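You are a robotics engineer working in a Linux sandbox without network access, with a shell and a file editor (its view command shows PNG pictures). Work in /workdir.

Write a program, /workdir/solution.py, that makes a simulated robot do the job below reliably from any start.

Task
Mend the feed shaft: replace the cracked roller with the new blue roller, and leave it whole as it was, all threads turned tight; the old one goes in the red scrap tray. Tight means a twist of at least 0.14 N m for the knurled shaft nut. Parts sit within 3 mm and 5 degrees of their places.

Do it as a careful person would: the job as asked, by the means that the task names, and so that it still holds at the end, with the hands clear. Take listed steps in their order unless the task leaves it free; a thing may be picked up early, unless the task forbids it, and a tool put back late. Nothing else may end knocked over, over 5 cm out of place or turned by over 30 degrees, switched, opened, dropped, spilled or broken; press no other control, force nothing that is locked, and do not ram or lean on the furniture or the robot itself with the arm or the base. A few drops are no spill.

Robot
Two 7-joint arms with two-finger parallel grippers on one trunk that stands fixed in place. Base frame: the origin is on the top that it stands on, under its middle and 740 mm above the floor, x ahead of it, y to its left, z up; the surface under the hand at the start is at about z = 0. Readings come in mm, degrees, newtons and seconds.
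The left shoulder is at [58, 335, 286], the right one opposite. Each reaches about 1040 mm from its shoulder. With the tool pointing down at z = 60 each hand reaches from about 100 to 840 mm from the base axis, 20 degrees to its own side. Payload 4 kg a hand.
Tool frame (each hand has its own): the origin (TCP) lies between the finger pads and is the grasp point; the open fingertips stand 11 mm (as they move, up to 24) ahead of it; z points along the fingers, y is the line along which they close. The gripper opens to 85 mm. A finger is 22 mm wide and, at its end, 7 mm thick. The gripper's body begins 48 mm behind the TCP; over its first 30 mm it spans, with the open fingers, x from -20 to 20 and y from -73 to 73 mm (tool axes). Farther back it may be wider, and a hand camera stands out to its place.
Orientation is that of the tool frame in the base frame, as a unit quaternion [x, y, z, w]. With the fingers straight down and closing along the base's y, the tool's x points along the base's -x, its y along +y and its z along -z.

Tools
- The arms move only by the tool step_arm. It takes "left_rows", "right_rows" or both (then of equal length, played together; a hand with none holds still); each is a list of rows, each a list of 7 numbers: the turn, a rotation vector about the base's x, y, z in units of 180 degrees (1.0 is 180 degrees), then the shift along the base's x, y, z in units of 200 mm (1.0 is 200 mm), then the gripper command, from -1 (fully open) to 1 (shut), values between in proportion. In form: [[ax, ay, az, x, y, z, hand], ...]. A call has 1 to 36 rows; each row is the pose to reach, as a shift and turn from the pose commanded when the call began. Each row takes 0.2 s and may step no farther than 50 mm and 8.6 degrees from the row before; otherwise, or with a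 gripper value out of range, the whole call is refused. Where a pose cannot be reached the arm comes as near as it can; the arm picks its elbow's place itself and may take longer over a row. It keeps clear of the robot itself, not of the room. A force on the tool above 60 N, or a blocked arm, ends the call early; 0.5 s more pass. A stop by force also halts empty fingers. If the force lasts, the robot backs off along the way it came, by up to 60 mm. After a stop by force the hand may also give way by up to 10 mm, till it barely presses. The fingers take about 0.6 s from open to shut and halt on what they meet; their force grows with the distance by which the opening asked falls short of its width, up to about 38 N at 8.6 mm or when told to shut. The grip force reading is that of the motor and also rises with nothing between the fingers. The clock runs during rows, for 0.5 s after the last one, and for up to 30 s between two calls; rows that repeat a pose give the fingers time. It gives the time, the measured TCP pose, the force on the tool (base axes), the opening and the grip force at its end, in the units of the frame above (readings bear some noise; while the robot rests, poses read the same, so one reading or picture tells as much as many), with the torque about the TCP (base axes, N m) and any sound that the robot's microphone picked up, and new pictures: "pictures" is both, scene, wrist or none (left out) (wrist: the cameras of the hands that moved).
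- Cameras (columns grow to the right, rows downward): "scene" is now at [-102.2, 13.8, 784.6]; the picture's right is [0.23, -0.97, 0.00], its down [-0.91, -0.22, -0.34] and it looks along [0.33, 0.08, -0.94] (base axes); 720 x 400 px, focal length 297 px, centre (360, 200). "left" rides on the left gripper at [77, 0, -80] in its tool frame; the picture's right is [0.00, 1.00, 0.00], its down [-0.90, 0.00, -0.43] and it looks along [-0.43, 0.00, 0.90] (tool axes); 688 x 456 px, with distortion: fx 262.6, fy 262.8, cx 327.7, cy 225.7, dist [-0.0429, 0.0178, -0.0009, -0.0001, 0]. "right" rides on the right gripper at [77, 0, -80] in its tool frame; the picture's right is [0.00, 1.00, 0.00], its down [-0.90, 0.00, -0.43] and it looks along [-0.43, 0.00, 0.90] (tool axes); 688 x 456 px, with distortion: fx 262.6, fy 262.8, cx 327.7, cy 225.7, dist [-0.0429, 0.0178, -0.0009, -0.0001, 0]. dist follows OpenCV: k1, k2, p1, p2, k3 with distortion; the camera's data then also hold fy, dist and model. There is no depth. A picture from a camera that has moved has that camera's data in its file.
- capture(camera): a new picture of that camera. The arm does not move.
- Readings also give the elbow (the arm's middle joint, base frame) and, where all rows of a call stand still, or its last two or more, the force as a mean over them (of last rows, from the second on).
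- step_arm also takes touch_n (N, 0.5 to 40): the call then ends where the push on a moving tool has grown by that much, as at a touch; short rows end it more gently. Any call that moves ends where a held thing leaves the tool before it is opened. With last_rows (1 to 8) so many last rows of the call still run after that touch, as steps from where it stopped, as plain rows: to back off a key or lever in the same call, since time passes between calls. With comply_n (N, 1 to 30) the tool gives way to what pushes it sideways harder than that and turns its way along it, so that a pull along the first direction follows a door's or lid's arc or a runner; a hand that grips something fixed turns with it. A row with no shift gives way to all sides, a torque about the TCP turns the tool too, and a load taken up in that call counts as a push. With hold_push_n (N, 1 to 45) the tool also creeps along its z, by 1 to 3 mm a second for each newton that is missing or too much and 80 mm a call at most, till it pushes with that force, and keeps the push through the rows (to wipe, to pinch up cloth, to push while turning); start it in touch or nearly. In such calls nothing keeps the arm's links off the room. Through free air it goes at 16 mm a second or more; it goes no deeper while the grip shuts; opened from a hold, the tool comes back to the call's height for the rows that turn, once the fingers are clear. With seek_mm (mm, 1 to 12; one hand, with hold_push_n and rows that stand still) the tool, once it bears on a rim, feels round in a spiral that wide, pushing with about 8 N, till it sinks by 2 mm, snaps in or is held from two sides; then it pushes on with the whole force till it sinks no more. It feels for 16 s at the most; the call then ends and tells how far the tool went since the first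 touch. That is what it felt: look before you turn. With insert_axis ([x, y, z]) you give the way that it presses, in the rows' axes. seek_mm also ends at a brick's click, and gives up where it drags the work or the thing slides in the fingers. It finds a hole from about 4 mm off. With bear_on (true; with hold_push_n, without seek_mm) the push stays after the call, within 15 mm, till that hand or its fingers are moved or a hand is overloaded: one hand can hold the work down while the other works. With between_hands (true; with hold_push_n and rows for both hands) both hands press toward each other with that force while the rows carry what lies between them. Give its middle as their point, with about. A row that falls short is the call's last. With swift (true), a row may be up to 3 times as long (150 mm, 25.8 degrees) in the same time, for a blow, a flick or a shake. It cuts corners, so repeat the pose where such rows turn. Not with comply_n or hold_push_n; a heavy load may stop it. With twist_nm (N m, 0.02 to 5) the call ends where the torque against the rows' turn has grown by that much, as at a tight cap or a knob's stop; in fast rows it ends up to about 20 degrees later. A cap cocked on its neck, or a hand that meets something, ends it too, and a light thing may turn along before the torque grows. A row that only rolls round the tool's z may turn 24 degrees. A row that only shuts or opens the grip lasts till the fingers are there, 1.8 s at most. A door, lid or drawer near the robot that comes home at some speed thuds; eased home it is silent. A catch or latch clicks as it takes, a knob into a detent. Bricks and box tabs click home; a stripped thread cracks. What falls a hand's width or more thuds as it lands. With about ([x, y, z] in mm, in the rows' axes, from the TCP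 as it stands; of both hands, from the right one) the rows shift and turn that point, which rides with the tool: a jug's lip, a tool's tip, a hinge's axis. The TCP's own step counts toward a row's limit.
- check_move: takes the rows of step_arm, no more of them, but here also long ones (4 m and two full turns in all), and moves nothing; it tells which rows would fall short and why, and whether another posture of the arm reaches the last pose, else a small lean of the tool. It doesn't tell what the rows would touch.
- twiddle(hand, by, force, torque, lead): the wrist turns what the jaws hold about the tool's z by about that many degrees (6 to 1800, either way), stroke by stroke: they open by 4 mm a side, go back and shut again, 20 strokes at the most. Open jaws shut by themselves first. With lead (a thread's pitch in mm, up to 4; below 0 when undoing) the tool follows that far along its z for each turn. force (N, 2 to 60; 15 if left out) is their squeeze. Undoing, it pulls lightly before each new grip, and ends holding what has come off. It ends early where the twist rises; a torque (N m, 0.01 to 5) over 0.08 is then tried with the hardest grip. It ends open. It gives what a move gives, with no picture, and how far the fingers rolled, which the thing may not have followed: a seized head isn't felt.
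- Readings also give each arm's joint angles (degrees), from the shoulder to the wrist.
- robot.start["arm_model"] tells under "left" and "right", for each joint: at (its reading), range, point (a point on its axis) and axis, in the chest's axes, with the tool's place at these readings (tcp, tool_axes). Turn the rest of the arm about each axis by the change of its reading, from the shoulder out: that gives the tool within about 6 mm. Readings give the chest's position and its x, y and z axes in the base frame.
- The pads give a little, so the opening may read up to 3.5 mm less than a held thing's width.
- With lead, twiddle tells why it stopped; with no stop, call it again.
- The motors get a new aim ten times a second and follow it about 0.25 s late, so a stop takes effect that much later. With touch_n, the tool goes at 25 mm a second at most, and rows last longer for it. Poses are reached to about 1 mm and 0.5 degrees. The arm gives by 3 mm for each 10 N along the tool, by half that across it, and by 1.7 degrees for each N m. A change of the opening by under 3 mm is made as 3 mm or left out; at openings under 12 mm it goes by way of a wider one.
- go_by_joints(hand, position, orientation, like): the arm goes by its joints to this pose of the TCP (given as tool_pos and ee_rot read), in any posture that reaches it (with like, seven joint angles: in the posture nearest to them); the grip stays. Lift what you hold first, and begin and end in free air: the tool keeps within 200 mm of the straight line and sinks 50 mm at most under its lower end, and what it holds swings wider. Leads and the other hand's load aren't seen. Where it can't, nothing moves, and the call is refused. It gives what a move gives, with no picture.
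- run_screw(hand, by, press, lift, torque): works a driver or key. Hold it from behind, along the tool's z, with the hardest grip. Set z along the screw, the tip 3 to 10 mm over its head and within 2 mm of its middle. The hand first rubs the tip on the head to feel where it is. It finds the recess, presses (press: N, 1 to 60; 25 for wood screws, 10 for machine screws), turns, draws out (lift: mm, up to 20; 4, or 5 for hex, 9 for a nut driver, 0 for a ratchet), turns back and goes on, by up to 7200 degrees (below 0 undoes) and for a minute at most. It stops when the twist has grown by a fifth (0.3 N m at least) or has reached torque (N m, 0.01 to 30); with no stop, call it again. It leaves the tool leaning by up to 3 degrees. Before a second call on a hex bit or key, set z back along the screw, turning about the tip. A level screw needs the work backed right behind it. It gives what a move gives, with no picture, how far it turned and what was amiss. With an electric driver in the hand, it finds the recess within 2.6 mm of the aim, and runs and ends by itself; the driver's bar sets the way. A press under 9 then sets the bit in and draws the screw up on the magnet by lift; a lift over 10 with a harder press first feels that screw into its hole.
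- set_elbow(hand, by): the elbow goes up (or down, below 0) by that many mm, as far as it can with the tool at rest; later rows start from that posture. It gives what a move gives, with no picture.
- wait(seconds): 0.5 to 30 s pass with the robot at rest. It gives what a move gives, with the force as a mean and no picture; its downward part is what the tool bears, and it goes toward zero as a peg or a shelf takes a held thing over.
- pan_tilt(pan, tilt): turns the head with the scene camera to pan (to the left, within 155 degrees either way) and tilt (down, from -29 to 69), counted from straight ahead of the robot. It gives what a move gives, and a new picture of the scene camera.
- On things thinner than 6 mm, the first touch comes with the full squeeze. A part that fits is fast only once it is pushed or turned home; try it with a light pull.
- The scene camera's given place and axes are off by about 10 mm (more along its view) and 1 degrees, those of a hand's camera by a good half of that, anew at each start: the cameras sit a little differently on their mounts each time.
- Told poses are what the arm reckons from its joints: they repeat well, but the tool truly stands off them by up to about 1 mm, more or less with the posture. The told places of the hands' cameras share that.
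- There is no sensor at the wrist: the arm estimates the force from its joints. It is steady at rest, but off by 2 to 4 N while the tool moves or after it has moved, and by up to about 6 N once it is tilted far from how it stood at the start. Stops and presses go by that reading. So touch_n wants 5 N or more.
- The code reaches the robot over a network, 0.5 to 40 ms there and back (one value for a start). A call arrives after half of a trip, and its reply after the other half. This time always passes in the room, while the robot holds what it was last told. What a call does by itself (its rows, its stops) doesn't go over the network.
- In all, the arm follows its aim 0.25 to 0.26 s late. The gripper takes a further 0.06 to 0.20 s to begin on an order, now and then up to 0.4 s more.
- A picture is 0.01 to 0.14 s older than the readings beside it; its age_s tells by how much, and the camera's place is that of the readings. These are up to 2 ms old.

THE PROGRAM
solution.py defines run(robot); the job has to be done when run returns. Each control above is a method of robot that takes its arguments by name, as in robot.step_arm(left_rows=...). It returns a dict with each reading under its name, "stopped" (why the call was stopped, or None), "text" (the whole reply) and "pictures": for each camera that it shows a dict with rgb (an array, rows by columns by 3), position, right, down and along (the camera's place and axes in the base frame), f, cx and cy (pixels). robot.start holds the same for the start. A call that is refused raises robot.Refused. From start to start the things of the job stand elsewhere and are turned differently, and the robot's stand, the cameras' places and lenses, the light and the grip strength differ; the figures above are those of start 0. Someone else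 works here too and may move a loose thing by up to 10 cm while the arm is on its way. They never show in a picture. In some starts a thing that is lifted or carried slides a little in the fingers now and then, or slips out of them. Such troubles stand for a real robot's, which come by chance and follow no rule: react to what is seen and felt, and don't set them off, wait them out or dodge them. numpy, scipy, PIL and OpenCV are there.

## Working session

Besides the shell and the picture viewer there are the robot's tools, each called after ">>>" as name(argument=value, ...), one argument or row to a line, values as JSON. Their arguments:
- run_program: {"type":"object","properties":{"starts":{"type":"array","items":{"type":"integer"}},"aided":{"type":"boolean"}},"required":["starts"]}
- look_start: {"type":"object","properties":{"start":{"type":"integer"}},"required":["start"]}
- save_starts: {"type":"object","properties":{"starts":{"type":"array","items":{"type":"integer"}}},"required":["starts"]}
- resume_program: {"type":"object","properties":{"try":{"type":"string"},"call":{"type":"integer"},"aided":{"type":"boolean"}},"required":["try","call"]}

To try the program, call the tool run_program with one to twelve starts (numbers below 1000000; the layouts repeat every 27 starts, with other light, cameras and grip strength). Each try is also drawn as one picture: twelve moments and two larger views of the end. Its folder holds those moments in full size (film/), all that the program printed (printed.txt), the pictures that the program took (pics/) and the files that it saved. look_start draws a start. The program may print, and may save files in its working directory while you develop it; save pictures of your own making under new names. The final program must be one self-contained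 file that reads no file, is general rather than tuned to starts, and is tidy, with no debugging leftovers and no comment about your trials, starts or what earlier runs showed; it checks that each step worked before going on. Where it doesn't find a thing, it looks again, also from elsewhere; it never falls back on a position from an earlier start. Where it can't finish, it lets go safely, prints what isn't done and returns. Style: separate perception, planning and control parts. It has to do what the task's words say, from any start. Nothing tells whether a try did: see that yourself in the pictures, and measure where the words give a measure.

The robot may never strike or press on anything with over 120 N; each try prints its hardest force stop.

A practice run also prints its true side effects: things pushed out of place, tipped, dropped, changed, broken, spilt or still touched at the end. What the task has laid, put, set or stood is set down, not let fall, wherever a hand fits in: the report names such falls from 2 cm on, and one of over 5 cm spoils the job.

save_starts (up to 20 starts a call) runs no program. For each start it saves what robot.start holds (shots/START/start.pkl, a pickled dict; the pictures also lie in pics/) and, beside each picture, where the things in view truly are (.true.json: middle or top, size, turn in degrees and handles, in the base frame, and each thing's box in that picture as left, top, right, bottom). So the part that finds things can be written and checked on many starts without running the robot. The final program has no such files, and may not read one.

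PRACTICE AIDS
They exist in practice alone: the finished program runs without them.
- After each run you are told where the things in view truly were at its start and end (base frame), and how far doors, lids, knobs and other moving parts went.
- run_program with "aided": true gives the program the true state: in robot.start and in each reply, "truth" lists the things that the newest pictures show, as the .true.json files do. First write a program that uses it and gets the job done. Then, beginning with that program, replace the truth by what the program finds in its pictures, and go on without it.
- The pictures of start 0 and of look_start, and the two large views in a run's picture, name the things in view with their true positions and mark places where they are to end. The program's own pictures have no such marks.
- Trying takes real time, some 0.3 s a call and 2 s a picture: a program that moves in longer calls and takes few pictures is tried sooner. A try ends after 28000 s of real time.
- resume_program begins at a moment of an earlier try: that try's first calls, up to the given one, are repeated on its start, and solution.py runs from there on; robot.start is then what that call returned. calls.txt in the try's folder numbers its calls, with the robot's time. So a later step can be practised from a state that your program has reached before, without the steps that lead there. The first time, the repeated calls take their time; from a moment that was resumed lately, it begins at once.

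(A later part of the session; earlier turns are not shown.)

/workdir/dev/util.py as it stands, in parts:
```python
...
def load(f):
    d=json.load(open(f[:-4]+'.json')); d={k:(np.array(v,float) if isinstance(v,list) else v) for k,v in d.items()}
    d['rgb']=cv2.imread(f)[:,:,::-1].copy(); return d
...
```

View /workdir/pics/m.png

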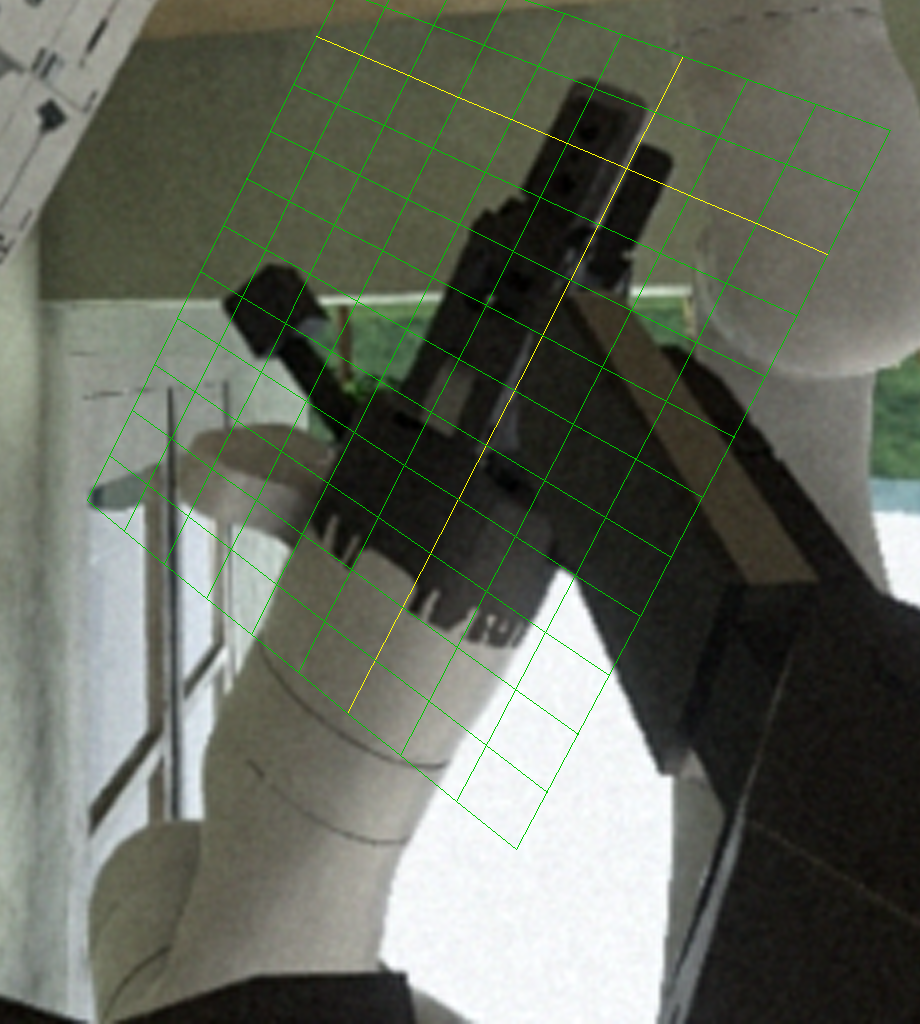

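```bash
cd /workdir; cat > dev/kin.py <<'E'
import numpy as np
from scipy.spatial.transform import Rotation as Rot

def tool_matrix(az, tilt):
    az, tilt = np.broadcast_arrays(np.radians(az), np.radians(tilt))
    ca, sa, ct, st = np.cos(az), np.sin(az), np.cos(tilt), np.sin(tilt)
    x = np.stack([ca*ct, sa*ct, -st], -1); y = np.stack([sa, -ca, 0*ca], -1); z = np.stack([-ca*st, -sa*st, -ct], -1)
    return np.stack([x, y, z], -1)

class Kin:
    def __init__(s, start, hand):
        m = start['arm_model'][hand]
        pts = np.array(start['chest position']) + np.array(m['point'] + [m['tcp']]) @ np.array(start['chest axes'])
        ax = np.array(m['axis']) @ np.array(start['chest axes'])
        s.shoulder = np.array([pts[0,0], pts[0,1], pts[1,2]])
        s.upper, s.fore, s.tool = (np.linalg.norm(pts[a]-pts[b]) for a, b in ((1,3),(3,5),(5,7)))
        s.sign = np.ones(7)
        for j in (0,2,4,6): s.sign[j] = np.sign(ax[j] @ (pts[j+1]-pts[j]))
        s.range = np.array(m['range'])
    def solve(s, p, R):
        wrist = p - s.tool*R[...,2]; v = wrist - s.shoulder
        r = np.hypot(v[...,0], v[...,1]); a = np.arctan2(v[...,1], v[...,0])
        q4 = np.arccos(np.clip(((v**2).sum(-1) - s.upper**2 - s.fore**2)/(2*s.upper*s.fore), -1, 1))
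        q2 = np.arctan2(r, v[...,2]) - np.arctan2(s.fore*np.sin(q4), s.upper + s.fore*np.cos(q4))
        F = tool_matrix(np.degrees(a), np.degrees(q2+q4)) * [1,-1,-1]
        M = np.swapaxes(F,-1,-2) @ R
        q5 = np.arctan2(M[...,1,2], M[...,0,2]); q6 = np.arccos(np.clip(M[...,2,2],-1,1)); q7 = np.arctan2(-M[...,2,1], M[...,2,0])
        q = np.degrees(np.stack([a,q2,0*a,q4,q5,q6,q7],-1))*s.sign
        elbow = s.shoulder + s.upper*np.stack([np.cos(a)*np.sin(q2), np.sin(a)*np.sin(q2), np.cos(q2)],-1)
        margin = np.minimum(q-s.range[:,0], s.range[:,1]-q)
        margin[...,3] = np.minimum(margin[...,3], q[...,3]-20)
        return q, elbow, wrist, np.minimum(margin.min(-1), (r-100)/4)

def tip_reach(w): return np.interp(w,[0,28,34,42,60,85],[24.3,24,23.4,22.4,19.5,11])
def hand_balls(w):
    t = tip_reach(w); h = w/2; k = 28+0.3*w
    b = [(84,0,-88,22),(55,0,-108,14),(52,22,-152,26),(52,-22,-152,26),(0,0,-70,21),(0,0,-118,40),(0,0,-165,46),(0,0,-215,46),(0,0,-262,46),(0,0,-310,56)]
    for s in (1,-1):
        b += [(7,s*(h+3.5),t-4,4.5),(-7,s*(h+3.5),t-4,4.5),(0,s*(h+6),t-18,11),(0,s*(h+11),t-36,14),(0,s*(0.5*(h+k)+8),t-58,19),(0,s*k,-68,20),(0,s*22,-80,21)]
    return np.array(b,float)
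def d_cyl(P,x,y,r,top):
    a=np.hypot(P[...,0]-x,P[...,1]-y)-r; b=P[...,2]-top
    return np.hypot(np.maximum(a,0),np.maximum(b,0))+np.minimum(np.maximum(a,b),0)
def d_box(P,c,yaw,half):
    d=np.abs((P-c)@Rot.from_euler('z',yaw,degrees=True).as_matrix())-half
    return np.linalg.norm(np.maximum(d,0),axis=-1)+np.minimum(d.max(-1),0)
def d_cap(P,a,b,r):
    a=np.array(a,float);b=np.array(b,float);t=np.clip((P-a)@(b-a)/((b-a)@(b-a)),0,1)
    return np.linalg.norm(P-a-t[...,None]*(b-a),axis=-1)-r
def d_leaf(P,c,yaw):
    L=(P-[c[0],c[1],0])@Rot.from_euler('z',yaw,degrees=True).as_matrix()
    slope=(-(L[...,1]+96.5)*265+L[...,2]*193)/np.hypot(265,193)
    return np.maximum(slope,d_box(P,np.array([c[0],c[1],132]),yaw,np.array([210,96.5,133])))
def d_robot(P):
    d=[d_cyl(P,0,0,48,85),d_box(P,np.array([-20,0,100.]),0,np.array([102,32,14.])),d_cap(P,(0,0,110),(-130,0,720),22)]
    for y in (330,-330): d+=[d_cyl(P,60,y,48,290),d_cap(P,(60,y,250),(60,y,290),64)]
    return np.min(d,0)
E
cat > dev/feas.py <<'E'
import sys,json,pickle; sys.path.insert(0,'dev')
from kin import *
def layout(s):
    th={}
    for s2 in (s,):
      for c in ['scene','left','right']:
        for t in json.load(open(f'shots/{s2}/pics/000_{c}.true.json'))['things']:
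            th[(t['name'],tuple(t.get('centre',t.get('top'))))]=t
    L=list(th.values()); g=lambda n:[t for t in L if t['name']==n]
    return dict(shaft=g('knurled shaft nut')[0],leaf=g('leaflet')[0],tray=g('feed scrap')[0] if g('feed scrap') else None,spare=[t for t in g('blue roller') if t['centre'][2]<20][0])
if __name__=='__main__':
  AZ=np.arange(-180,180,10.)
  for s in range(27):
    st=pickle.load(open(f'shots/{s}/start.pkl','rb')); L=layout(s); sx,sy=L['shaft']['centre'][:2]
    print('==',s,(sx,sy),L['spare']['centre'][:2],L['tray']['top'][:2])
    for hand in ('left','right'):
        K=Kin(st,hand)
        def feas(xy,zs,tilt,w,stack):
            R=tool_matrix(AZ,tilt); ok=np.full(len(AZ),99.); jm=ok.copy()
            for z in zs:
                p=np.array([*xy,z])-16*R[...,2]; q,e,wr,m=K.solve(p,R); b=hand_balls(w)
                P=p[:,None]+np.einsum('nij,bj->nbi',R,b[:,:3])
                d=[d_robot(P),d_leaf(P,L['leaf']['centre'],L['leaf']['yaw'])]
                if stack: d+=[d_cyl(P,sx,sy,stack,183),d_box(P,np.array([*L['tray']['top'][:2],15]),L['tray']['yaw'],np.array([65,50,15]))]
                ok=np.minimum(ok,(np.min(d,0)-b[:,3]).min(1)); jm=np.minimum(jm,m)
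            return ''.join(' ' if j<3 else '.' if c<4 else 'o' if c<15 else '#' for c,j in zip(ok,jm))
        print('  ',hand[0],'|'+'|'.join([feas((sx,sy),[77,150,240],30,46,0),feas((sx,sy),[134,240],0,46,0),feas(L['spare']['centre'][:2],[15,100,230],30,46,5),feas(L['spare']['centre'][:2],[15,100,230],0,46,5),feas(L['tray']['top'][:2],[20,230],30,46,0)])+'|')
E
python3 dev/feas.py; python3 - <<'E'
import sys,pickle; sys.path.insert(0,'dev')
from kin import *
st=pickle.load(open('shots/0/start.pkl','rb'))
for h in ('left','right'):
    K=Kin(st,h); print(K.shoulder,K.upper,K.fore,K.tool,K.sign,K.solve(np.array(st[h+'_tool_pos']),Rot.from_quat(st[h+'_ee_rot']).as_matrix()),st[h+'_joint angles'])
E
```

```text
== 0 (151.0, 127.0) [81.0, 168.0] [212.0, -159.0]
   l |  o....o##############              |#############################  #####|   o..............                  |                                    |##......      ############### ######|
   r |##o....o ##################.....o###|######## ###########################|###o..... ............oo.     ...###|######o#  o.........o###o#oooo######|             ####################   |
== 1 (170.0, 186.0) [261.0, 76.0] [186.0, -106.0]
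   l |    ##################              |                                    | #####ooo######o.......o##          |############################### ####|####.....#################### o....o|
   r |######## #############        .....o|#######  #####################oo####|###### oo######o.......o#####.....##|######  ############################|              ################o.... |
== 2 (181.0, 114.0) [81.0, 73.0] [183.0, -53.0]
   l |  #...#################             |############################## #####|.....................              .|...........o..........ooooo  o......|.o#########################     ....|
   r |###...######################o...o###|#######  ###########################|.......    .............#o....oo....|........  .o..........oooooooo......|.            #################o.....|
== 3 (142.0, 143.0) [208.0, 34.0] [213.0, -141.0]
   l |  #.....#############               |#############################  #####|.....oooooooo############          .|#############################  #####|##o.....o    ################ ######|
   r |###..... ################   .....###|######## ###########################|.....     ooo###############.....oo.|######  ############################|             #####################  |
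== 4 (159.0, 143.0) [170.0, 232.0] [224.0, -142.0]
   l |   oo..o##############              |#############################  #####|        ....ooo######               |                                    |##o.....#     ############### ######|
   r |###oo..o ################   .....o##|######## ###########################|.oooo... ...ooo######           ....|oo##oo.. ...oo#############oo.......|             #####################  |
== 5 (141.0, 55.0) [200.0, 20.0] [141.0, -94.0]
   l |..........oo###########            o|############################  ######|.....ooooo#ooooooo######o          .|...oo...oo#####ooooo#oo...oo.  .....|oo###.....o###############oo .......|
   r |......    oo##################o....o|######## ###########################|....       ooooooo######oo..........|...oo.. oo#####ooooo#oo...oo........|               ###########oo........|
== 6 (118.0, 84.0) [172.0, -26.0] [178.0, -202.0]
   l |.........o...oo#######              |############################  ######|...oooooooooo#############       ...|...#########################  ooo...|#.....         ############# #######|
   r |........ o...oo############...o##oo.|########  ##########################|..           ##############o........|...#### #####################oooo...|               ################     |
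== 7 (143.0, 171.0) [261.0, 171.0] [191.0, -117.0]
   l |    ##oo#############               |                                    |    ##########oo.....o###           |oo############################## ##o|###o.....#################### o...o#|
   r |######oo ##############       ....o#|######## ####################ooo####|...o### ######oo.....         ......|oo##### ###########################o|              ################o...o |
== 8 (68.0, 152.0) [105.0, -15.0] [100.0, -139.0]
   l | ##........o######                  |                                    |................oooo....         ...|...........................  .......|####........o####...o#####o.......o#|
   r |###...... .o###########o..   ...####|######### ################ooo#######|...           ..oooo................|........ ...........................|                  ..o#####o.......o |
== 9 (145.0, 95.0) [196.0, 165.0] [184.0, -195.0]
   l | .......##############              |############################# ######|    .......oo##########             |                                    |#.....         #####################|
   r |#....... ##################o...o####|######## ###########################|o..........oo##########      ......o|#o.....  .o#########################|               #################    |
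== 10 (170.0, 152.0) [116.0, 27.0] [201.0, -139.0]
   l |   ##oo###############              |############################## #####|.............oooo#####o           ..|.................ooooo...... .......|###......#   ################ #o#o##|
   r |#####oo#################     .....##|#######  ###########################|.....        oooo#####o.............|........ ........ooooo..............|              #################o#o  |
== 11 (184.0, 103.0) [49.0, -90.0] [207.0, -55.0]
   l | #o...##################            |############################## #####|....o##......####o......... ........|......oo#####oo............ ........|.o##########################   o....|
   r |##o...#######################..o####|#######  ###########################|..                ..................|                                    |.           ###################o....|
== 12 (148.0, 121.0) [36.0, -89.0] [202.0, -167.0]
   l |  ......##############              |#############################  #####|....o##......##oo.........  ........|.......o#####oo...........  ........|##......      ######################|
   r |##...... ##################.....o###|######## ###########################|..                ..................|                                    |              ###################   |
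== 13 (163.0, 161.0) [184.0, -13.0] [216.0, -127.0]
   l |   ##oo###############              |############################## #####|....ooooooooooo...ooo#####       ...|...oo##########oooooooo###### ###o..|###.....### ################# ######|
   r |#####oo# ##############      .....o#|######## ###########################|...         ooo...ooo######o#o##....|...oo## #######oooooooo##########o..|             #####################  |
== 14 (117.0, 214.0) [25.0, 106.0] [186.0, -71.0]
   l |      ############                  |                                    |.................o                 o|                                    |o#####oo##################### o.....|
   r |..oo################oo          ....|oooooo##  ########oooooo............|......... .......oo##.........####oo|.ooo.....  ....o...oo##########ooo..|o            #################o.....|
== 15 (194.0, 208.0) [91.0, -21.0] [200.0, -85.0]
   l |      #################             |                                    |................o.......        ....|...........................  .......|o####o.o##################### #o....|
   r |o####################          .....|#######  ######################oo###|...            .o...................|........  ..........................|             ##################o....|
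== 16 (77.0, 162.0) [81.0, 42.0] [142.0, -123.0]
   l |  #........#######                  |                                    |......................            ..|...........................  .......|####.......################# ......#|
   r |###...... .############o.     ..o###|######### ###############oo..oo#####|......       .........ooo...........|........  ..........................|                ############o...... |
== 17 (116.0, 100.0) [218.0, 83.0] [151.0, -39.0]
   l |o........o#ooo#######               |############################  ######| ...ooooooooo...........o           |.o############oo##############  oo..|......o###################      ....|
   r |o........o#ooo############o....####o|########  ##########################|....ooo ooooo...........o#####oo....|.o##### ######oo################oo..|..            #############o........|
== 18 (173.0, -267.0) [211.0, -526.0] [286.0, -350.0]
   l |....              ########## #o.....|..........oooooo###########o oooo...|                                    |                                    |.                     ####### ##o...|
   r |               #############        |                                    |   ####################o            |                                    |        ####################        |
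== 19 (116.0, -133.0) [151.0, -244.0] [247.0, -374.0]
   l |####o......o###############o.......#|###########################  #######|.....           o#########o. .......|...............ooo########## o...o..|                      #########.....|
   r |                ###########o....... |#######  ###########################|                  ########o.        |                                    |         #################          |
== 20 (155.0, -9.0) [146.0, 98.0] [187.0, -141.0]
   l |...ooooooo###############        ...|############################  ######| ............o########              |                                    |###......o  ##################oooo##|
   r |...         ###############oooooo...|#######  ###########################|o....... ....o#############.....o###|###....o ..o########################|              ################oooo  |
== 21 (163.0, 216.0) [216.0, 86.0] [202.0, -75.0]
   l |      ###############               |                                    | ....oooooooo........o##            |##############################  ####|o#####oo##########.....###### #o....|
   r |o####### ############           ....|######## ##################oo......o|o....oo ooooo........o#####.....o###|####### ############################|             #####.....########o....|
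== 22 (160.0, 100.0) [243.0, 54.0] [201.0, -190.0]
   l | o.....################             |#############################  #####|.oo#########o............o          |oo###########################o  ...o|#......        ######o##############|
   r |#o.....#####################...o####|#######  ###########################|.oo### #####o............o##oo......|oo####  #####################ooo...o|              #######o##########    |
== 23 (129.0, 173.0) [239.0, 171.0] [121.0, -11.0]
   l |   #ooooo###########                |                                    |    #####################           |                                    |..........oo###########o         ...|
   r |####oooo ##############       ....o#|########  ##################o..o####|...o### #############         ......|.o##### ##########################o.|...           #########oo...........|
== 24 (121.0, 96.0) [222.0, 114.0] [122.0, -85.0]
   l |o........#oooo########              |############################  ######|  ...###################            |...o##########################  ###o|..o##o....o############oo... .......|
   r |o....... #oooo############o....####o|######## ###########################|.....## #####################....#..|...o### ###########################o|.              ########oo...........|
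== 25 (173.0, 168.0) [101.0, 245.0] [207.0, -123.0]
   l |    ##################              |##############################  ####|                                    |                                    |###o....o#################### #oooo#|
   r |######## ##############       ....o#|#######  ###########################|.......oooo..........            ...|........  ..........................|             ##################oooo |
== 26 (145.0, 72.0) [116.0, -127.0] [212.0, -213.0]
   l |.......oooo############             |############################# ######|####........ooooooooo..oooo. ......#|###oooooo############oooooo  ..o####|......          ####################|
   r |.......o oo#################oo##oooo|######## ###########################|                 oooo..oooo........ |                                    |              #################     |
[ 60.233 330.094 285.8  ] 420.8059291497878 314.427560733519 309.50008077543447 [-1.  1.  1.  1.  1.  1.  1.] (array([ -23.5089191 ,   -3.84690384,    0.        ,   82.26218746,
          0.        ,  101.58471638, -156.4910809 ]), array([ 34.34416019, 318.83241977, 705.65780306]), array([316.8       , 441.7       , 768.80008078]), np.float64(15.41528362045203)) [-25.5, -3.7, -1.6, 82.2, -0.1, 101.6, -156.1]
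[  60.167 -329.906  285.8  ] 420.82890851062876 314.3808215972865 309.50040387696185 [ 1.  1. -1.  1. -1.  1. -1.] (array([ 4.77188145e+01,  2.15430050e+01, -0.00000000e+00,  6.91552013e+01,
       -8.47857285e-02,  8.93788881e+01,  1.32282162e+02]), array([ 164.12884448, -215.57802745,  677.23073439]), array([375.61900019,  17.        , 673.39978488]), np.float64(27.621111874769923)) [48.0, 21.5, 0.6, 69.2, -0.3, 89.3, 132.7]
```

```bash
cd /workdir; cat > dev/base2.py <<'E'
import cv2, json
def gcmd(w): return float(np.clip(1-2*w/85.,-1,1))
class Log:
    def __init__(s,robot): s.r=robot; s.start=robot.start; s.Refused=robot.Refused; s.n=0; s.f=open('log.jsonl','w')
    def __getattr__(s,name):
        fn=getattr(s.r,name)
        def call(**kw):
            s.n+=1; r=fn(**kw)
            s.f.write(json.dumps(dict(n=s.n,call=name,kw=kw,reply={k:v for k,v in r.items() if k!='pictures'},pics=list(r.get('pictures',{}))),default=lambda o:np.asarray(o).tolist())+'\n'); s.f.flush()
            return r
        return call
class Arm:
    def __init__(s, robot, hand):
        s.robot=robot; s.hand=hand; s.last=robot.start; s.K=Kin(robot.start,hand) if 'arm_model' in robot.start else None; s.sync(); s.g=-1.0
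    def sync(s):
        s.p=s.rd('tool_pos'); s.R=Rot.from_quat(s.rd('ee_rot'))
    def rd(s,k): return np.array(s.last[s.hand+'_'+k],float)
    def joints(s,p,az,tilt):
        R=tool_matrix(az,tilt); q=s.K.solve(np.array(p,float),R)[0]
        s.last=s.robot.go_by_joints(hand=s.hand,position=[float(v) for v in p],orientation=Rot.from_matrix(R).as_quat().tolist(),like=q.tolist()); s.p=np.array(p,float); s.R=Rot.from_matrix(R)
    def go(s,p=None,ori=None,w=None,g=None,step=40,astep=8,hold=0,tag='',**kw):
        p=s.p if p is None else np.array(p,float); R=s.R if ori is None else Rot.from_matrix(tool_matrix(*ori)); g=(s.g if w is None else gcmd(w)) if g is None else g
        d=p-s.p; rv=(R*s.R.inv()).as_rotvec(degrees=True)
        n=int(min(36-hold,max(1,np.ceil(np.linalg.norm(d)/step),np.ceil(np.linalg.norm(rv)/astep))))
        rows=[[float(v) for v in list(rv*k/n/180)+list(d*k/n/200)+[g]] for k in range(1,n+1)]; rows+=[rows[-1]]*hold
        s.last=s.robot.step_arm(**{s.hand+'_rows':rows},**kw); s.g=g
        s.p=p; s.R=R; s.show(tag)
        if s.last['stopped'] or np.linalg.norm(s.rd('tool_pos')-p)>8: s.sync()
        return s.last
    def show(s,tag=''):
        extra=[l for l in s.last['text'].split('\n') if not l.startswith(('left','right','chest','head','t:'))]
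        print(s.robot.n,tag,'t',s.last['t'],'pos',s.rd('tool_pos'),'err',(s.rd('tool_pos')-s.p).round(1),'F',s.rd('wrist_force'),'M',s.rd('moment'),'w',s.rd('grip_width'),'ff',s.rd('finger_force'),'q',s.rd('joint angles').round(),extra)
np.set_printoptions(suppress=True,linewidth=200)
def tcp(xy,z,az,tilt): return np.array([xy[0],xy[1],z])-16*tool_matrix(az,tilt)[:,2]
E
cat > dev/e3.py <<'E'
def run(robot):
    robot=Log(robot)
    S=np.array([151,127.])
    A=Arm(robot,'right')
    A.joints([250,0,380],-40,0); A.show()
    for az,tilt,z,off in ((-40,0,260,0),(-40,0,200,0),(30,0,200,0),(100,0,200,0),(160,0,200,0),(100,0,260,-40),(30,0,240,40),(-40,30,220,0),(-10,30,200,30),(10,-15,230,0)):
        u=np.array([np.cos(np.radians(az)),np.sin(np.radians(az))])
        A.go(tcp(S+off*u,z,az,tilt),(az,tilt),pictures='wrist',w=60)
    A.go([*S,230],(40,0),w=44); A.go([*S,196.5],step=10,pictures='wrist')
    for k in range(3):
        A.last=robot.twiddle(hand='right',by=-1800,lead=-1.25,force=30); A.show('tw'); A.sync()
        print([t for t in robot.capture(camera='right')['truth'] if 'nut' in t['name']])
        if A.rd('finger_force')>3: break
E
cat dev/kin.py dev/base2.py dev/e3.py > solution.py
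```

```text
(no output)
```

>>> run_program(
  starts=[0],
  aided=true,
)

```text
start 0: the program ran to its end; ended at 243 s after 19 calls; force stops 0; side effects: vr feed nut is still touched; picture: runs/005_start0/film.png
truly, at the start (base frame, mm): drive gear middle [151.0, 127.0, 41.0], turned -86.0 degrees; short spacer middle [151.0, 127.0, 54.0], turned -86.0 degrees; blue roller middle [81.0, 168.0, 12.0], turned -177.0 degrees; long spacer middle [151.0, 127.0, 103.0], turned -86.0 degrees; blue roller middle [151.0, 127.0, 132.0], turned -86.0 degrees; brass bush middle [151.0, 127.0, 151.0], turned -86.0 degrees; belt pulley middle [151.0, 127.0, 164.0], turned -86.0 degrees; knurled shaft nut middle [151.0, 127.0, 177.0], turned -86.0 degrees; cracked roller middle [151.0, 127.0, 74.0], turned -86.0 degrees; feed scrap top [212.0, -159.0, 4.0], turned -86.0 degrees; leaflet middle [454.0, 252.0, 133.0], turned -86.0 degrees; red scrap tray middle [212.0, -159.0, 15.0], turned -86.0 degrees
truly, at the end (base frame, mm): drive gear middle [151.0, 127.0, 41.0], turned -86.0 degrees; short spacer middle [151.0, 127.0, 54.0], turned -86.0 degrees; blue roller middle [81.0, 168.0, 12.0], turned -177.0 degrees; long spacer middle [151.0, 127.0, 103.0], turned -86.0 degrees; blue roller middle [151.0, 127.0, 132.0], turned -86.0 degrees; brass bush middle [151.0, 127.0, 151.0], turned -86.0 degrees; belt pulley middle [151.0, 127.0, 164.0], turned -86.0 degrees; knurled shaft nut middle [151.0, 127.0, 190.0], turned -24.0 degrees; cracked roller middle [151.0, 127.0, 74.0], turned -86.0 degrees; feed scrap top [212.0, -159.0, 4.0], turned -86.0 degrees; leaflet middle [454.0, 252.0, 133.0], turned -86.0 degrees; red scrap tray middle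 [212.0, -159.0, 15.0], turned -86.0 degrees
w 60.3 ff 0.0 q [ 65.  28. -21.  90.  11.  64. -58.] []
5  t 21.2 pos [150.6 126.8 216.5] err [-0.4 -0.2  0.5] F [ 1.3 -1.2  0.2] M [ 0.2   0.13 -0.05] w 60.3 ff 0.1 q [ 53.  31. -40.  90.  21.  67.   3.] []
6  t 23.3 pos [151.8 127.1 216.2] err [0.8 0.1 0.2] F [-0.9  0.2 -0.8] M [-0.12 -0.11  0.07] w 60.3 ff 0.1 q [ 46.  37. -55.  89.  31.  71.  54.] []
7  t 25.5 pos [157.5  87.2 276.4] err [-0.4 -0.4  0.4] F [ 1.   0.4 -1. ] M [-0.19  0.18 -0.08] w 60.3 ff 0.1 q [ 47.  23. -42.  90.  16.  73.   8.] []
8  t 27.9 pos [185.  147.3 255.7] err [-0.6  0.3 -0.3] F [ 0.   0.4 -1.3] M [-0.05 -0.13 -0.01] w 60.3 ff 0.1 q [ 60.  30. -25.  79.  12.  74. -56.] []
9  t 30.4 pos [157.7 121.6 233.5] err [ 0.6 -0.3 -0.4] F [ 2.5  0.7 -0.2] M [-0.14  0.37  0.13] w 60.3 ff 0.0 q [ 43.  23. -20. 102. -28.  52. -86.] []
10  t 31.9 pos [188.5 120.2 213.7] err [ 0.1 -0.2 -0.2] F [ 0.8  1.4 -0.1] M [-0.25  0.22  0.12] w 60.3 ff 0.1 q [ 42.  36. -23.  85. -16.  72. -66.] []
11  t 33.8 pos [147.1 125.9 245.8] err [ 0.2 -0.4  0.3] F [-0.1  0.7  0.7] M [-0.14 -0.06 -0.15] w 60.3 ff 0.1 q [ 78.  23. -15.  92.  23.  65. -92.] []
12  t 35.4 pos [150.9 126.6 230.6] err [-0.1 -0.4  0.6] F [-0.4 -0.1 -0.1] M [-0.05 -0.13 -0.06] w 44.5 ff 0.1 q [ 62.  28. -26.  88.  13.  68. -50.] []
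13  t 36.7 pos [150.7 126.9 196.8] err [-0.3 -0.1  0.3] F [-0.6  1.1 -0.2] M [-0.32 -0.08  0.01] w 44.5 ff 0.1 q [ 62.  30. -25.  91.  14.  62. -51.] []
14 tw t 106.2 pos [150.5 126.7 199.6] err [-0.5 -0.3  3.1] F [0.  0.7 0.4] M [-0.07 -0.03 -0.02] w 42.4 ff 0.0 q [ 39.  49. -76.  91.  49.  79. 170.] ['fingers rolled: -791.0', 'strokes: 6']
[{'name': 'knurled shaft nut', 'centre': [151.0, 127.0, 180.0], 'size': [28.0, 28.0, 12.0], 'yaw': -24.0, 'tilt': 0, 'foot_top_z': [174.0, 186.0]}]
16 tw t 175.2 pos [150.8 126.8 202.2] err [0.3 0.1 2.6] F [ 1.3  0.  -0.1] M [0.05 0.18 0.02] w 41.1 ff 0.0 q [ 39.  49. -76.  91.  48.  78. 171.] ['fingers rolled: -720.0', 'strokes: 5']
[{'name': 'knurled shaft nut', 'centre': [151.0, 127.0, 182.0], 'size': [28.0, 28.0, 12.0], 'yaw': -24.0, 'tilt': 0, 'foot_top_z': [176.0, 188.0]}]
18 tw t 242.7 pos [150.1 127.7 210.9] err [-0.7  0.9  8.7] F [ 0.5  0.3 -0.7] M [ 0.05  0.1  -0.1 ] w 27.3 ff 37.4 q [ 38.  50. -78.  89.  48.  81. 171.] ['fingers rolled: -720.0', 'strokes: 5', 'stopped: it has come off its thread and is still held']
[{'name': 'knurled shaft nut', 'centre': [151.0, 127.0, 190.0], 'size': [28.0, 28.0, 12.0], 'yaw': -24.0, 'tilt': 1, 'foot_top_z': [184.0, 196.0]}]
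```

```bash
cd /workdir; cat > dev/e4.py <<'E'
def truth(robot,name,low=None):
    T=robot.capture(camera='right')['truth']
    r=[t for t in T if t['name']==name and (low is None or (t['centre'][2]<30)==low)]
    print('   truth',[(t['name'],t['centre'],t['tilt'],t['yaw']) for t in r])
    return r[0] if r else None
def roll(A,by,g,first=True,rate=23.5,**kw):
    n=int(np.ceil(abs(by)/rate)); rows=[[0,0,0,0,0,0,g]]+[[0,0,by*k/n/180,0,0,0,g] for k in range(1,n+1)]
    A.last=A.robot.step_arm(right_rows=rows,**kw); A.g=g; A.R=Rot.from_euler('z',by,degrees=True)*A.R; A.show('roll %d'%by)
    if A.last['stopped']: A.R=Rot.from_quat(A.rd('ee_rot'))
def at(xy,zb,part,az):
    d,h,seat,tilt,gz=PARTS[part]
    return tcp(xy,zb+gz,az,tilt) if tilt else np.array([xy[0],xy[1],zb+gz+tip_reach(d)])
PARTS={'knurled shaft nut':(28,12,171,0,2.5),'belt pulley':(34,12,158,0,2.5),'brass bush':(18,14,144,0,2.5),'blue roller':(30,24,120,0,6),'long spacer':(16,34,86,30,19),'cracked roller':(30,24,62,30,15.5),'spare':(30,24,62,30,15.5)}
S=np.array([151,127.])
def place(A,part,xy,az,z0=0):
    d,h,seat,tilt,gz=PARTS[part]
    A.go(at(xy,205,part,az),(az,tilt),tag='carry'); A.go(at(xy,z0+12,part,az),tag='down',pictures='wrist')
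    A.go(at(xy,z0-4,part,az),step=2,touch_n=5,tag='set'); A.go(w=d+18,tag='open',pictures='wrist')
    A.go(at(xy,50,part,az),pictures='wrist',tag='up'); print([ (t['name'],t['centre'],t['tilt']) for t in A.last['truth'] if t['name']==part]); A.go(at(xy,205,part,az))
def pick(A,part,xy,az):
    d,h,seat,tilt,gz=PARTS[part]
    A.go(at(xy,205,part,az),(az,tilt),w=d+18,tag='go'); A.go(at(xy,50,part,az),pictures='wrist')
    T=[t for t in A.last['truth'] if t['name']==part.replace('spare','blue roller') and t['centre'][2]<30]; T.sort(key=lambda t:np.hypot(*(np.array(t['centre'][:2])-xy)))
    print('   at',xy,[(t['centre'],t['tilt']) for t in T]); xy=np.array(T[0]['centre'][:2])
    A.go(at(xy,50,part,az)); A.go(at(xy,0,part,az),step=5,touch_n=12,tag='down',pictures='wrist'); A.go(g=1.,tag='grip',pictures='wrist'); A.go(at(xy,205,part,az),tag='lift')
def insert(A,part,az,off=(0,0),release=True):
    d,h,seat,tilt,gz=PARTS[part]; xy=S+off
    A.go(at(xy,225,part,az),(az,tilt),pictures='wrist',tag='over'); A.go(at(xy,187,part,az),step=20,pictures='wrist',tag='hover')
    print([ (t['name'],t['centre'],t['tilt']) for t in A.last['truth'] if t.get('centre',[0,0,0])[2]>185])
    A.go(at(xy,max(seat-3,170),part,az),step=2,touch_n=6,tag='enter')
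    if A.last['stopped'] and 'nut' not in part:
        A.last=A.robot.step_arm(right_rows=[[0,0,0,0,0,0,1.]]*3,hold_push_n=8,seek_mm=4,insert_axis=[0,0,-1]); A.sync(); A.show('seek')
    if 'nut' in part: return
    p=at(xy,seat-3,part,az); p[:2]=A.p[:2]
    A.go(p,step=5,touch_n=12,tag='slide',pictures='wrist'); A.go(w=d+18,tag='open'); A.go(at(xy,205,part,az),step=25,tag='up')
def run(robot):
    robot=Log(robot)
    A=Arm(robot,'right'); nut='knurled shaft nut'
    A.joints([250,0,380],-40,0); A.show()
    A.go([*S,240],(-50,0),w=42)
    for k in range(11):
        zb=min(171+1.25*k*235/360,179)
        A.go(at(S,zb,nut,0),step=10)
        roll(A,235,1.)
        if k>=7:
            A.go(A.p+[0,0,12],step=2,touch_n=8,tag='pull')
            if not A.last['stopped']: break
        roll(A,-235,gcmd(42))
        if k%3==0: truth(robot,nut)
    truth(robot,nut)
    A.go(A.p+[0,0,30],pictures='wrist')
    A.go(None,(60,0))
    spots={nut:(260,200),'belt pulley':(260,140),'brass bush':(260,80),'blue roller':(260,20),'long spacer':(190,20),'cracked roller':(212,-159)}
    place(A,nut,spots[nut],20)
    for part in list(spots)[1:]:
        d,h,seat,tilt,gz=PARTS[part]; az=-30 if tilt else 20
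        A.go(at(S,205,part,az),(az,tilt),w=d+18,pictures='wrist'); A.go(at(S,seat+30,part,az),step=20); A.go(at(S,seat,part,az),step=5,touch_n=12,tag='at '+part,pictures='wrist')
        A.go(g=1.,tag='grip',pictures='wrist'); A.go(at(S,190,part,az),step=5,touch_n=25,tag='pull'); A.go(at(S,225,part,az),pictures='wrist')
        place(A,part,spots[part],20 if not tilt else -30 if 'long' in part else 40,4 if 'crack' in part else 0)
    A.go([200,60,300],(100,30))
    pick(A,'spare',np.array([81,168.]),165); insert(A,'spare',165)
    A.go([200,60,300],(70,30))
    for part,off in (('long spacer',(0,0)),('blue roller',(0.8,0)),('brass bush',(0,1.5)),('belt pulley',(2.2,0)),(nut,(0,0))):
        az=-30 if PARTS[part][3] else 20
        pick(A,part,np.array(spots[part],float),az); insert(A,part,az,np.array(off))
    truth(robot,nut)
E
cat dev/kin.py dev/base2.py dev/e4.py > solution.py
```

```text
(no output)
```

>>> run_program(
  starts=[0,27,54],
  aided=true,
)

```text
start 0: the program ran to its end; ended at 351 s after 180 calls; force stops 0; side effects: vr feed nut is still touched; picture: runs/006_start0/film.png
truly, at the start (base frame, mm): drive gear middle [151.0, 127.0, 41.0], turned -86.0 degrees; short spacer middle [151.0, 127.0, 54.0], turned -86.0 degrees; blue roller middle [81.0, 168.0, 12.0], turned -177.0 degrees; long spacer middle [151.0, 127.0, 103.0], turned -86.0 degrees; blue roller middle [151.0, 127.0, 132.0], turned -86.0 degrees; brass bush middle [151.0, 127.0, 151.0], turned -86.0 degrees; belt pulley middle [151.0, 127.0, 164.0], turned -86.0 degrees; knurled shaft nut middle [151.0, 127.0, 177.0], turned -86.0 degrees; cracked roller middle [151.0, 127.0, 74.0], turned -86.0 degrees; feed scrap top [212.0, -159.0, 4.0],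 turned -86.0 degrees; leaflet middle [454.0, 252.0, 133.0], turned -86.0 degrees; red scrap tray middle [212.0, -159.0, 15.0], turned -86.0 degrees
truly, at the end (base frame, mm): drive gear middle [151.0, 127.0, 41.0], turned -86.0 degrees; short spacer middle [151.0, 127.0, 54.0], turned -86.0 degrees; blue roller middle [151.0, 127.0, 74.0], turned -179.0 degrees; long spacer middle [151.0, 127.0, 103.0], turned -88.0 degrees; blue roller middle [151.0, 127.0, 132.0], turned -86.0 degrees; brass bush middle [152.0, 127.0, 151.0], turned -92.0 degrees; belt pulley middle [151.0, 128.0, 164.0], turned -86.0 degrees; knurled shaft nut middle [151.0, 127.0, 184.0], turned -58.0 degrees; cracked roller middle [212.0, -160.0, 16.0], turned -16.0 degrees; feed scrap top [212.0, -159.0, 4.0], turned -86.0 degrees; leaflet middle [454.0, 252.0, 133.0], turned -86.0 degrees; red scrap tray middle [212.0, -159.0, 15.0], turned -86.0 degrees
-0.9 -0.6] M [0.02 0.02 0.05] w 32.8 ff 37.5 q [ 65.  29. -20.  92.  11.  61. -68.] ['the right tool went since the first touch: [-2.0, -0.7, -14.8]', 'stopped in row 3 (right hand): it sank and bears again, or is held from two sides; the commanded pose is now the measured one']
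168 slide t 331.0 pos [151.7 127.6 183.5] err [-0.1 -0.1  2.6] F [-0.7 -1.4  5.1] M [-0.01 -0.03  0.08] w 32.8 ff 37.4 q [ 66.  30. -20.  93.  11.  59. -69.] []
169 open t 332.6 pos [151.7 127.6 183.5] err [-0.1 -0.1  2.6] F [-0.5  0.2  0.6] M [ 0.05 -0.03  0.07] w 52.0 ff 0.0 q [ 66.  30. -20.  93.  11.  59. -69.] []
170 up t 333.8 pos [152.8 126.9 231.1] err [-0.4 -0.1  0.2] F [-0.2  0.9 -1. ] M [-0.16  0.03 -0.03] w 52.0 ff 0.1 q [ 65.  27. -20.  88.  10.  67. -67.] []
171 go t 335.9 pos [258.8 200.6 232.4] err [-1.2  0.6  0.9] F [ 0.4  0.9 -0.9] M [-0.18 -0.07  0.05] w 46.0 ff 0.1 q [ 61.  40. -18.  65.  11.  77. -57.] []
172  t 338.0 pos [259.8 200.1  76.7] err [-0.2  0.1  0.2] F [ 1.1  0.3 -0.4] M [-0.1   0.23 -0.04] w 46.0 ff 0.1 q [ 61.  49. -15.  78.  14.  55. -59.] []
   at [260. 200.] [([262.0, 200.0, 6.0], 0)]
173  t 338.8 pos [261.9 200.5  76.9] err [-0.1  0.5  0.4] F [0.5 1.  0.2] M [-0.26  0.17 -0.04] w 46.0 ff 0.1 q [ 61.  49. -15.  77.  14.  55. -59.] []
174 down t 341.3 pos [261.5 200.2  27.5] err [-0.5  0.2  1. ] F [ 0.4 -0.7 -0.2] M [0.05 0.1  0.03] w 46.0 ff 0.1 q [ 62.  53. -14.  79.  14.  50. -60.] []
175 grip t 343.0 pos [261.5 200.1  27.5] err [-0.5  0.1  1. ] F [ 0.3 -1.2  0. ] M [0.07 0.08 0.03] w 27.6 ff 38.0 q [ 62.  53. -14.  79.  14.  50. -60.] []
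176 lift t 345.5 pos [261.6 199.8 231.2] err [-0.4 -0.2 -0.3] F [ 0.3 -0.4 -0.9] M [-0.03  0.13  0.09] w 27.6 ff 37.8 q [ 61.  40. -17.  65.  11.  77. -57.] []
177 over t 346.8 pos [150.2 126.6 251.2] err [-0.8 -0.4 -0.3] F [-1.   0.2 -0.4] M [-0.03 -0.12 -0.07] w 27.6 ff 37.9 q [ 66.  25. -19.  86.   9.  70. -67.] []
178 hover t 348.6 pos [151.1 127.  213.4] err [ 0.1  0.  -0.1] F [-1.2  1.  -1.4] M [-0.17 -0.23  0.07] w 27.6 ff 38.3 q [ 66.  28. -19.  90.  10.  64. -67.] []
[('knurled shaft nut', [152.0, 127.0, 192.0], 0)]
179 enter t 350.5 pos [150.8 126.9 205.6] err [-0.2 -0.1  9.1] F [ 0.4 -0.4  0.5] M [-0.01 -0.03 -0.01] w 27.3 ff 37.5 q [ 66.  28. -19.  91.  10.  63. -68.] ["stopped in row 7 (right hand): the force on the tool changed by as much as was asked; the commanded pose now lies on the row's line, as far along as the tool got"]
   truth [('knurled shaft nut', [151.0, 127.0, 184.0], 0, -58.0)]

start 27: the program ran to its end; ended at 356 s after 183 calls; force stops 0; side effects: vr feed nut is still touched; picture: runs/006_start27/film.png
truly, at the start (base frame, mm): drive gear middle [151.0, 127.0, 41.0], turned -86.0 degrees; blue roller middle [81.0, 168.0, 12.0], turned -177.0 degrees; blue roller middle [151.0, 127.0, 132.0], turned -86.0 degrees; belt pulley middle [151.0, 127.0, 164.0], turned -86.0 degrees; knurled shaft nut middle [151.0, 127.0, 177.0], turned -86.0 degrees; cracked roller middle [151.0, 127.0, 74.0], turned -86.0 degrees; feed scrap top [212.0, -159.0, 4.0], turned -86.0 degrees; leaflet middle [454.0, 252.0, 133.0], turned -86.0 degrees; red scrap tray middle [212.0, -159.0, 15.0], turned -86.0 degrees
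truly, at the end (base frame, mm): drive gear middle [151.0, 127.0, 41.0], turned -86.0 degrees; blue roller middle [152.0, 127.0, 74.0], turned -173.0 degrees; long spacer middle [151.0, 127.0, 103.0], turned -93.0 degrees; blue roller middle [151.0, 127.0, 132.0], turned -86.0 degrees; belt pulley middle [151.0, 127.0, 164.0], turned -86.0 degrees; knurled shaft nut middle [151.0, 127.0, 184.0], turned -64.0 degrees; cracked roller middle [212.0, -159.0, 16.0], turned -16.0 degrees; feed scrap top [212.0, -159.0, 4.0], turned -86.0 degrees; leaflet middle [454.0, 252.0, 133.0], turned -86.0 degrees; red scrap tray middle [212.0, -159.0, 15.0], turned -86.0 degrees
'stopped in row 3 (right hand): it sank and bears again, or is held from two sides; the commanded pose is now the measured one']
171 slide t 339.8 pos [151.1 127.8 195. ] err [ 0.  -0.2 14.1] F [-1.1 -0.4  1.1] M [ 0.06 -0.16  0.11] w 32.8 ff 38.9 q [ 83.  28.   7.  92.  -3.  61. -56.] ["stopped in row 3 (right hand): the force on the tool changed by as much as was asked; the commanded pose now lies on the row's line, as far along as the tool got"]
172 open t 340.9 pos [151.1 127.8 195. ] err [0. 0. 0.] F [-0.7  0.5  0.6] M [ 0.12 -0.15  0.09] w 51.9 ff 0.1 q [ 83.  28.   7.  92.  -3.  61. -56.] []
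173 up t 341.8 pos [153.5 127.1 230.9] err [0.3 0.1 0. ] F [-0.9  0.3  0.4] M [-0.03 -0.19 -0.01] w 51.9 ff 0.0 q [ 83.  25.   7.  88.  -3.  67. -56.] []
174 go t 343.2 pos [260.1 200.2 231.4] err [ 0.1  0.2 -0.1] F [-1.7 -1.1  0.2] M [ 0.32 -0.32  0.09] w 46.0 ff 0.1 q [ 73.  38.   7.  65.  -5.  77. -46.] []
175  t 344.5 pos [259.8 200.5  77.5] err [-0.2  0.5  1. ] F [-1.1  0.   0.2] M [-0.07 -0.21  0.05] w 46.0 ff 0.1 q [ 72.  48.   6.  78.  -5.  55. -46.] []
   at [260. 200.] [([259.0, 199.0, 6.0], 0)]
176  t 345.2 pos [259.1 199.   75.9] err [ 0.1  0.  -0.6] F [-1.2  0.1 -0.1] M [-0.11 -0.16  0.14] w 46.0 ff 0.1 q [ 72.  48.   6.  78.  -5.  54. -46.] []
177 down t 347.7 pos [259.2 198.9  26.3] err [ 0.2 -0.1 -0.2] F [-0.2 -0.6  1.8] M [ 0.13 -0.2   0.1 ] w 46.0 ff 0.1 q [ 72.  52.   5.  80.  -6.  48. -45.] []
178 grip t 349.4 pos [259.2 198.9  26.6] err [ 0.2 -0.1  0.1] F [-0.3 -1.   2.3] M [ 0.18 -0.2   0.12] w 28.1 ff 38.8 q [ 72.  52.   5.  80.  -6.  48. -45.] []
179 lift t 351.2 pos [259.2 199.2 231.8] err [0.2 0.2 0.3] F [-1.3  0.9  0.1] M [ 0.02 -0.36  0.03] w 28.1 ff 38.2 q [ 73.  38.   7.  66.  -5.  76. -46.] []
180 over t 352.6 pos [151.2 126.3 251.5] err [ 0.2 -0.7  0. ] F [ 0.  -0.4  0.9] M [0.16 0.06 0.04] w 28.1 ff 39.0 q [ 82.  24.   6.  87.  -2.  70. -56.] []
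181 hover t 353.5 pos [151.1 126.7 213.6] err [ 0.1 -0.3  0.1] F [-0.1  1.2  1.2] M [-0.16 -0.07  0.13] w 28.1 ff 38.8 q [ 82.  26.   5.  91.  -3.  64. -56.] []
[('knurled shaft nut', [151.0, 127.0, 193.0], 0)]
182 enter t 355.5 pos [151.3 127.4 204.8] err [0.3 0.4 8.3] F [0.4 0.3 1.4] M [ 0.01 -0.12  0.04] w 27.7 ff 39.0 q [ 82.  27.   5.  92.  -3.  62. -56.] ["stopped in row 8 (right hand): the force on the tool changed by as much as was asked; the commanded pose now lies on the row's line, as far along as the tool got"]
   truth [('knurled shaft nut', [151.0, 127.0, 184.0], 0, -64.0)]

start 54: the program ran to its end; ended at 329 s after 181 calls; force stops 0; side effects: none; picture: runs/006_start54/film.png
truly, at the start (base frame, mm): drive gear middle [151.0, 127.0, 41.0], turned -86.0 degrees; blue roller middle [81.0, 168.0, 12.0], turned -177.0 degrees; blue roller middle [151.0, 127.0, 132.0], turned -86.0 degrees; belt pulley middle [151.0, 127.0, 164.0], turned -86.0 degrees; knurled shaft nut middle [151.0, 127.0, 177.0], turned -86.0 degrees; cracked roller middle [151.0, 127.0, 74.0], turned -86.0 degrees; feed scrap top [212.0, -159.0, 4.0], turned -86.0 degrees; leaflet middle [454.0, 252.0, 133.0], turned -86.0 degrees; red scrap tray middle [212.0, -159.0, 15.0], turned -86.0 degrees
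truly, at the end (base frame, mm): drive gear middle [151.0, 128.0, 41.0], turned -88.0 degrees; short spacer middle [151.0, 127.0, 54.0], turned -88.0 degrees; blue roller middle [81.0, 168.0, 12.0], turned -177.0 degrees; long spacer middle [151.0, 127.0, 79.0], turned -98.0 degrees; blue roller middle [151.0, 127.0, 108.0], turned -86.0 degrees; brass bush middle [150.0, 350.0, 7.0], turned 75.0 degrees; belt pulley middle [152.0, 127.0, 175.0], turned -85.0 degrees; cracked roller middle [212.0, -159.0, 16.0], turned -16.0 degrees; feed scrap top [212.0, -159.0, 4.0], turned -86.0 degrees; leaflet middle [454.0, 252.0, 133.0], turned -86.0 degrees; red scrap tray middle [212.0, -159.0, 15.0], turned -86.0 degrees
ht tool went since the first touch: [0.1, -0.2, -12.1]', 'stopped in row 3 (right hand): it sank and bears again, or is held from two sides; the commanded pose is now the measured one']
169 slide t 310.3 pos [151.5 127.  194.2] err [-0.1 -0.1 13.3] F [ 0.3 -1.8  0.2] M [0.25 0.16 0.03] w 32.6 ff 35.7 q [ 61.  30. -26.  92.  14.  62. -71.] ["stopped in row 3 (right hand): the force on the tool changed by as much as was asked; the commanded pose now lies on the row's line, as far along as the tool got"]
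170 open t 312.1 pos [151.6 126.9 195.3] err [ 0.1 -0.1  1.1] F [ 0.9 -1.8 -0.9] M [ 0.31  0.16 -0.05] w 52.0 ff 0.1 q [ 61.  30. -26.  92.  14.  62. -71.] []
171 up t 313.1 pos [153.5 126.7 232.5] err [ 0.3 -0.3  1.6] F [ 0.3 -1.  -0.6] M [ 0.09  0.21 -0.25] w 52.0 ff 0.1 q [ 60.  28. -27.  88.  13.  68. -70.] []
172 go t 315.1 pos [260.3 200.  232.4] err [0.3 0.  0.9] F [ 0.2 -1.3 -0.8] M [ 0.25  0.05 -0.06] w 45.9 ff 0.0 q [ 58.  40. -24.  65.  16.  78. -60.] []
173  t 317.2 pos [260.7 199.8  78.2] err [ 0.7 -0.2  1.7] F [ 1.2 -1.7  0.4] M [ 0.23  0.24 -0.08] w 45.9 ff 0.0 q [ 58.  50. -22.  78.  20.  56. -63.] []
   at [260. 200.] [([260.0, 200.0, 6.0], 0)]
174  t 317.9 pos [260.6 199.8  78. ] err [ 0.6 -0.2  1.5] F [ 1.2 -1.6  0.2] M [ 0.2   0.27 -0.1 ] w 45.9 ff 0.0 q [ 58.  50. -22.  77.  20.  56. -63.] []
175 down t 320.4 pos [260.4 199.6  27.7] err [ 0.4 -0.4  1.2] F [ 1.1 -1.2  0.9] M [0.16 0.22 0.15] w 45.9 ff 0.0 q [ 59.  54. -20.  79.  21.  50. -64.] []
176 grip t 321.7 pos [260.5 199.7  27.8] err [ 0.5 -0.3  1.3] F [ 0.7 -1.4  0.9] M [0.19 0.15 0.13] w 0.0 ff 28.8 q [ 59.  54. -20.  79.  21.  50. -64.] []
177 lift t 324.2 pos [259.8 200.  231.6] err [-0.2  0.   0.1] F [ 0.8  0.3 -0.7] M [-0.08  0.21  0.  ] w 0.0 ff 28.8 q [ 58.  41. -24.  65.  16.  78. -60.] []
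178 over t 326.2 pos [151.4 126.8 252.3] err [ 0.4 -0.2  0.8] F [ 0.7 -3.2 -0.3] M [ 0.64  0.2  -0.12] w 0.0 ff 29.1 q [ 61.  26. -26.  86.  12.  71. -69.] []
179 hover t 327.3 pos [151.7 127.6 214.3] err [0.7 0.6 0.8] F [ 0.1 -1.  -0.5] M [0.21 0.07 0.07] w 0.0 ff 28.7 q [ 62.  29. -26.  90.  13.  65. -70.] []
[]
180 enter t 329.3 pos [151.9 127.4 205.9] err [0.9 0.4 9.4] F [ 2.3 -2.   0.7] M [0.29 0.35 0.02] w 0.0 ff 29.8 q [ 62.  29. -26.  90.  14.  63. -71.] ["stopped in row 8 (right hand): the force on the tool changed by as much as was asked; the commanded pose now lies on the row's line, as far along as the tool got"]
   truth [('knurled shaft nut', [321.0, 279.0, 6.0], 0, -71.0)]
```

```bash
ls /workdir/runs
```

```text
003_start0
004_start0
005_start0
006_start0
006_start27
006_start54
```

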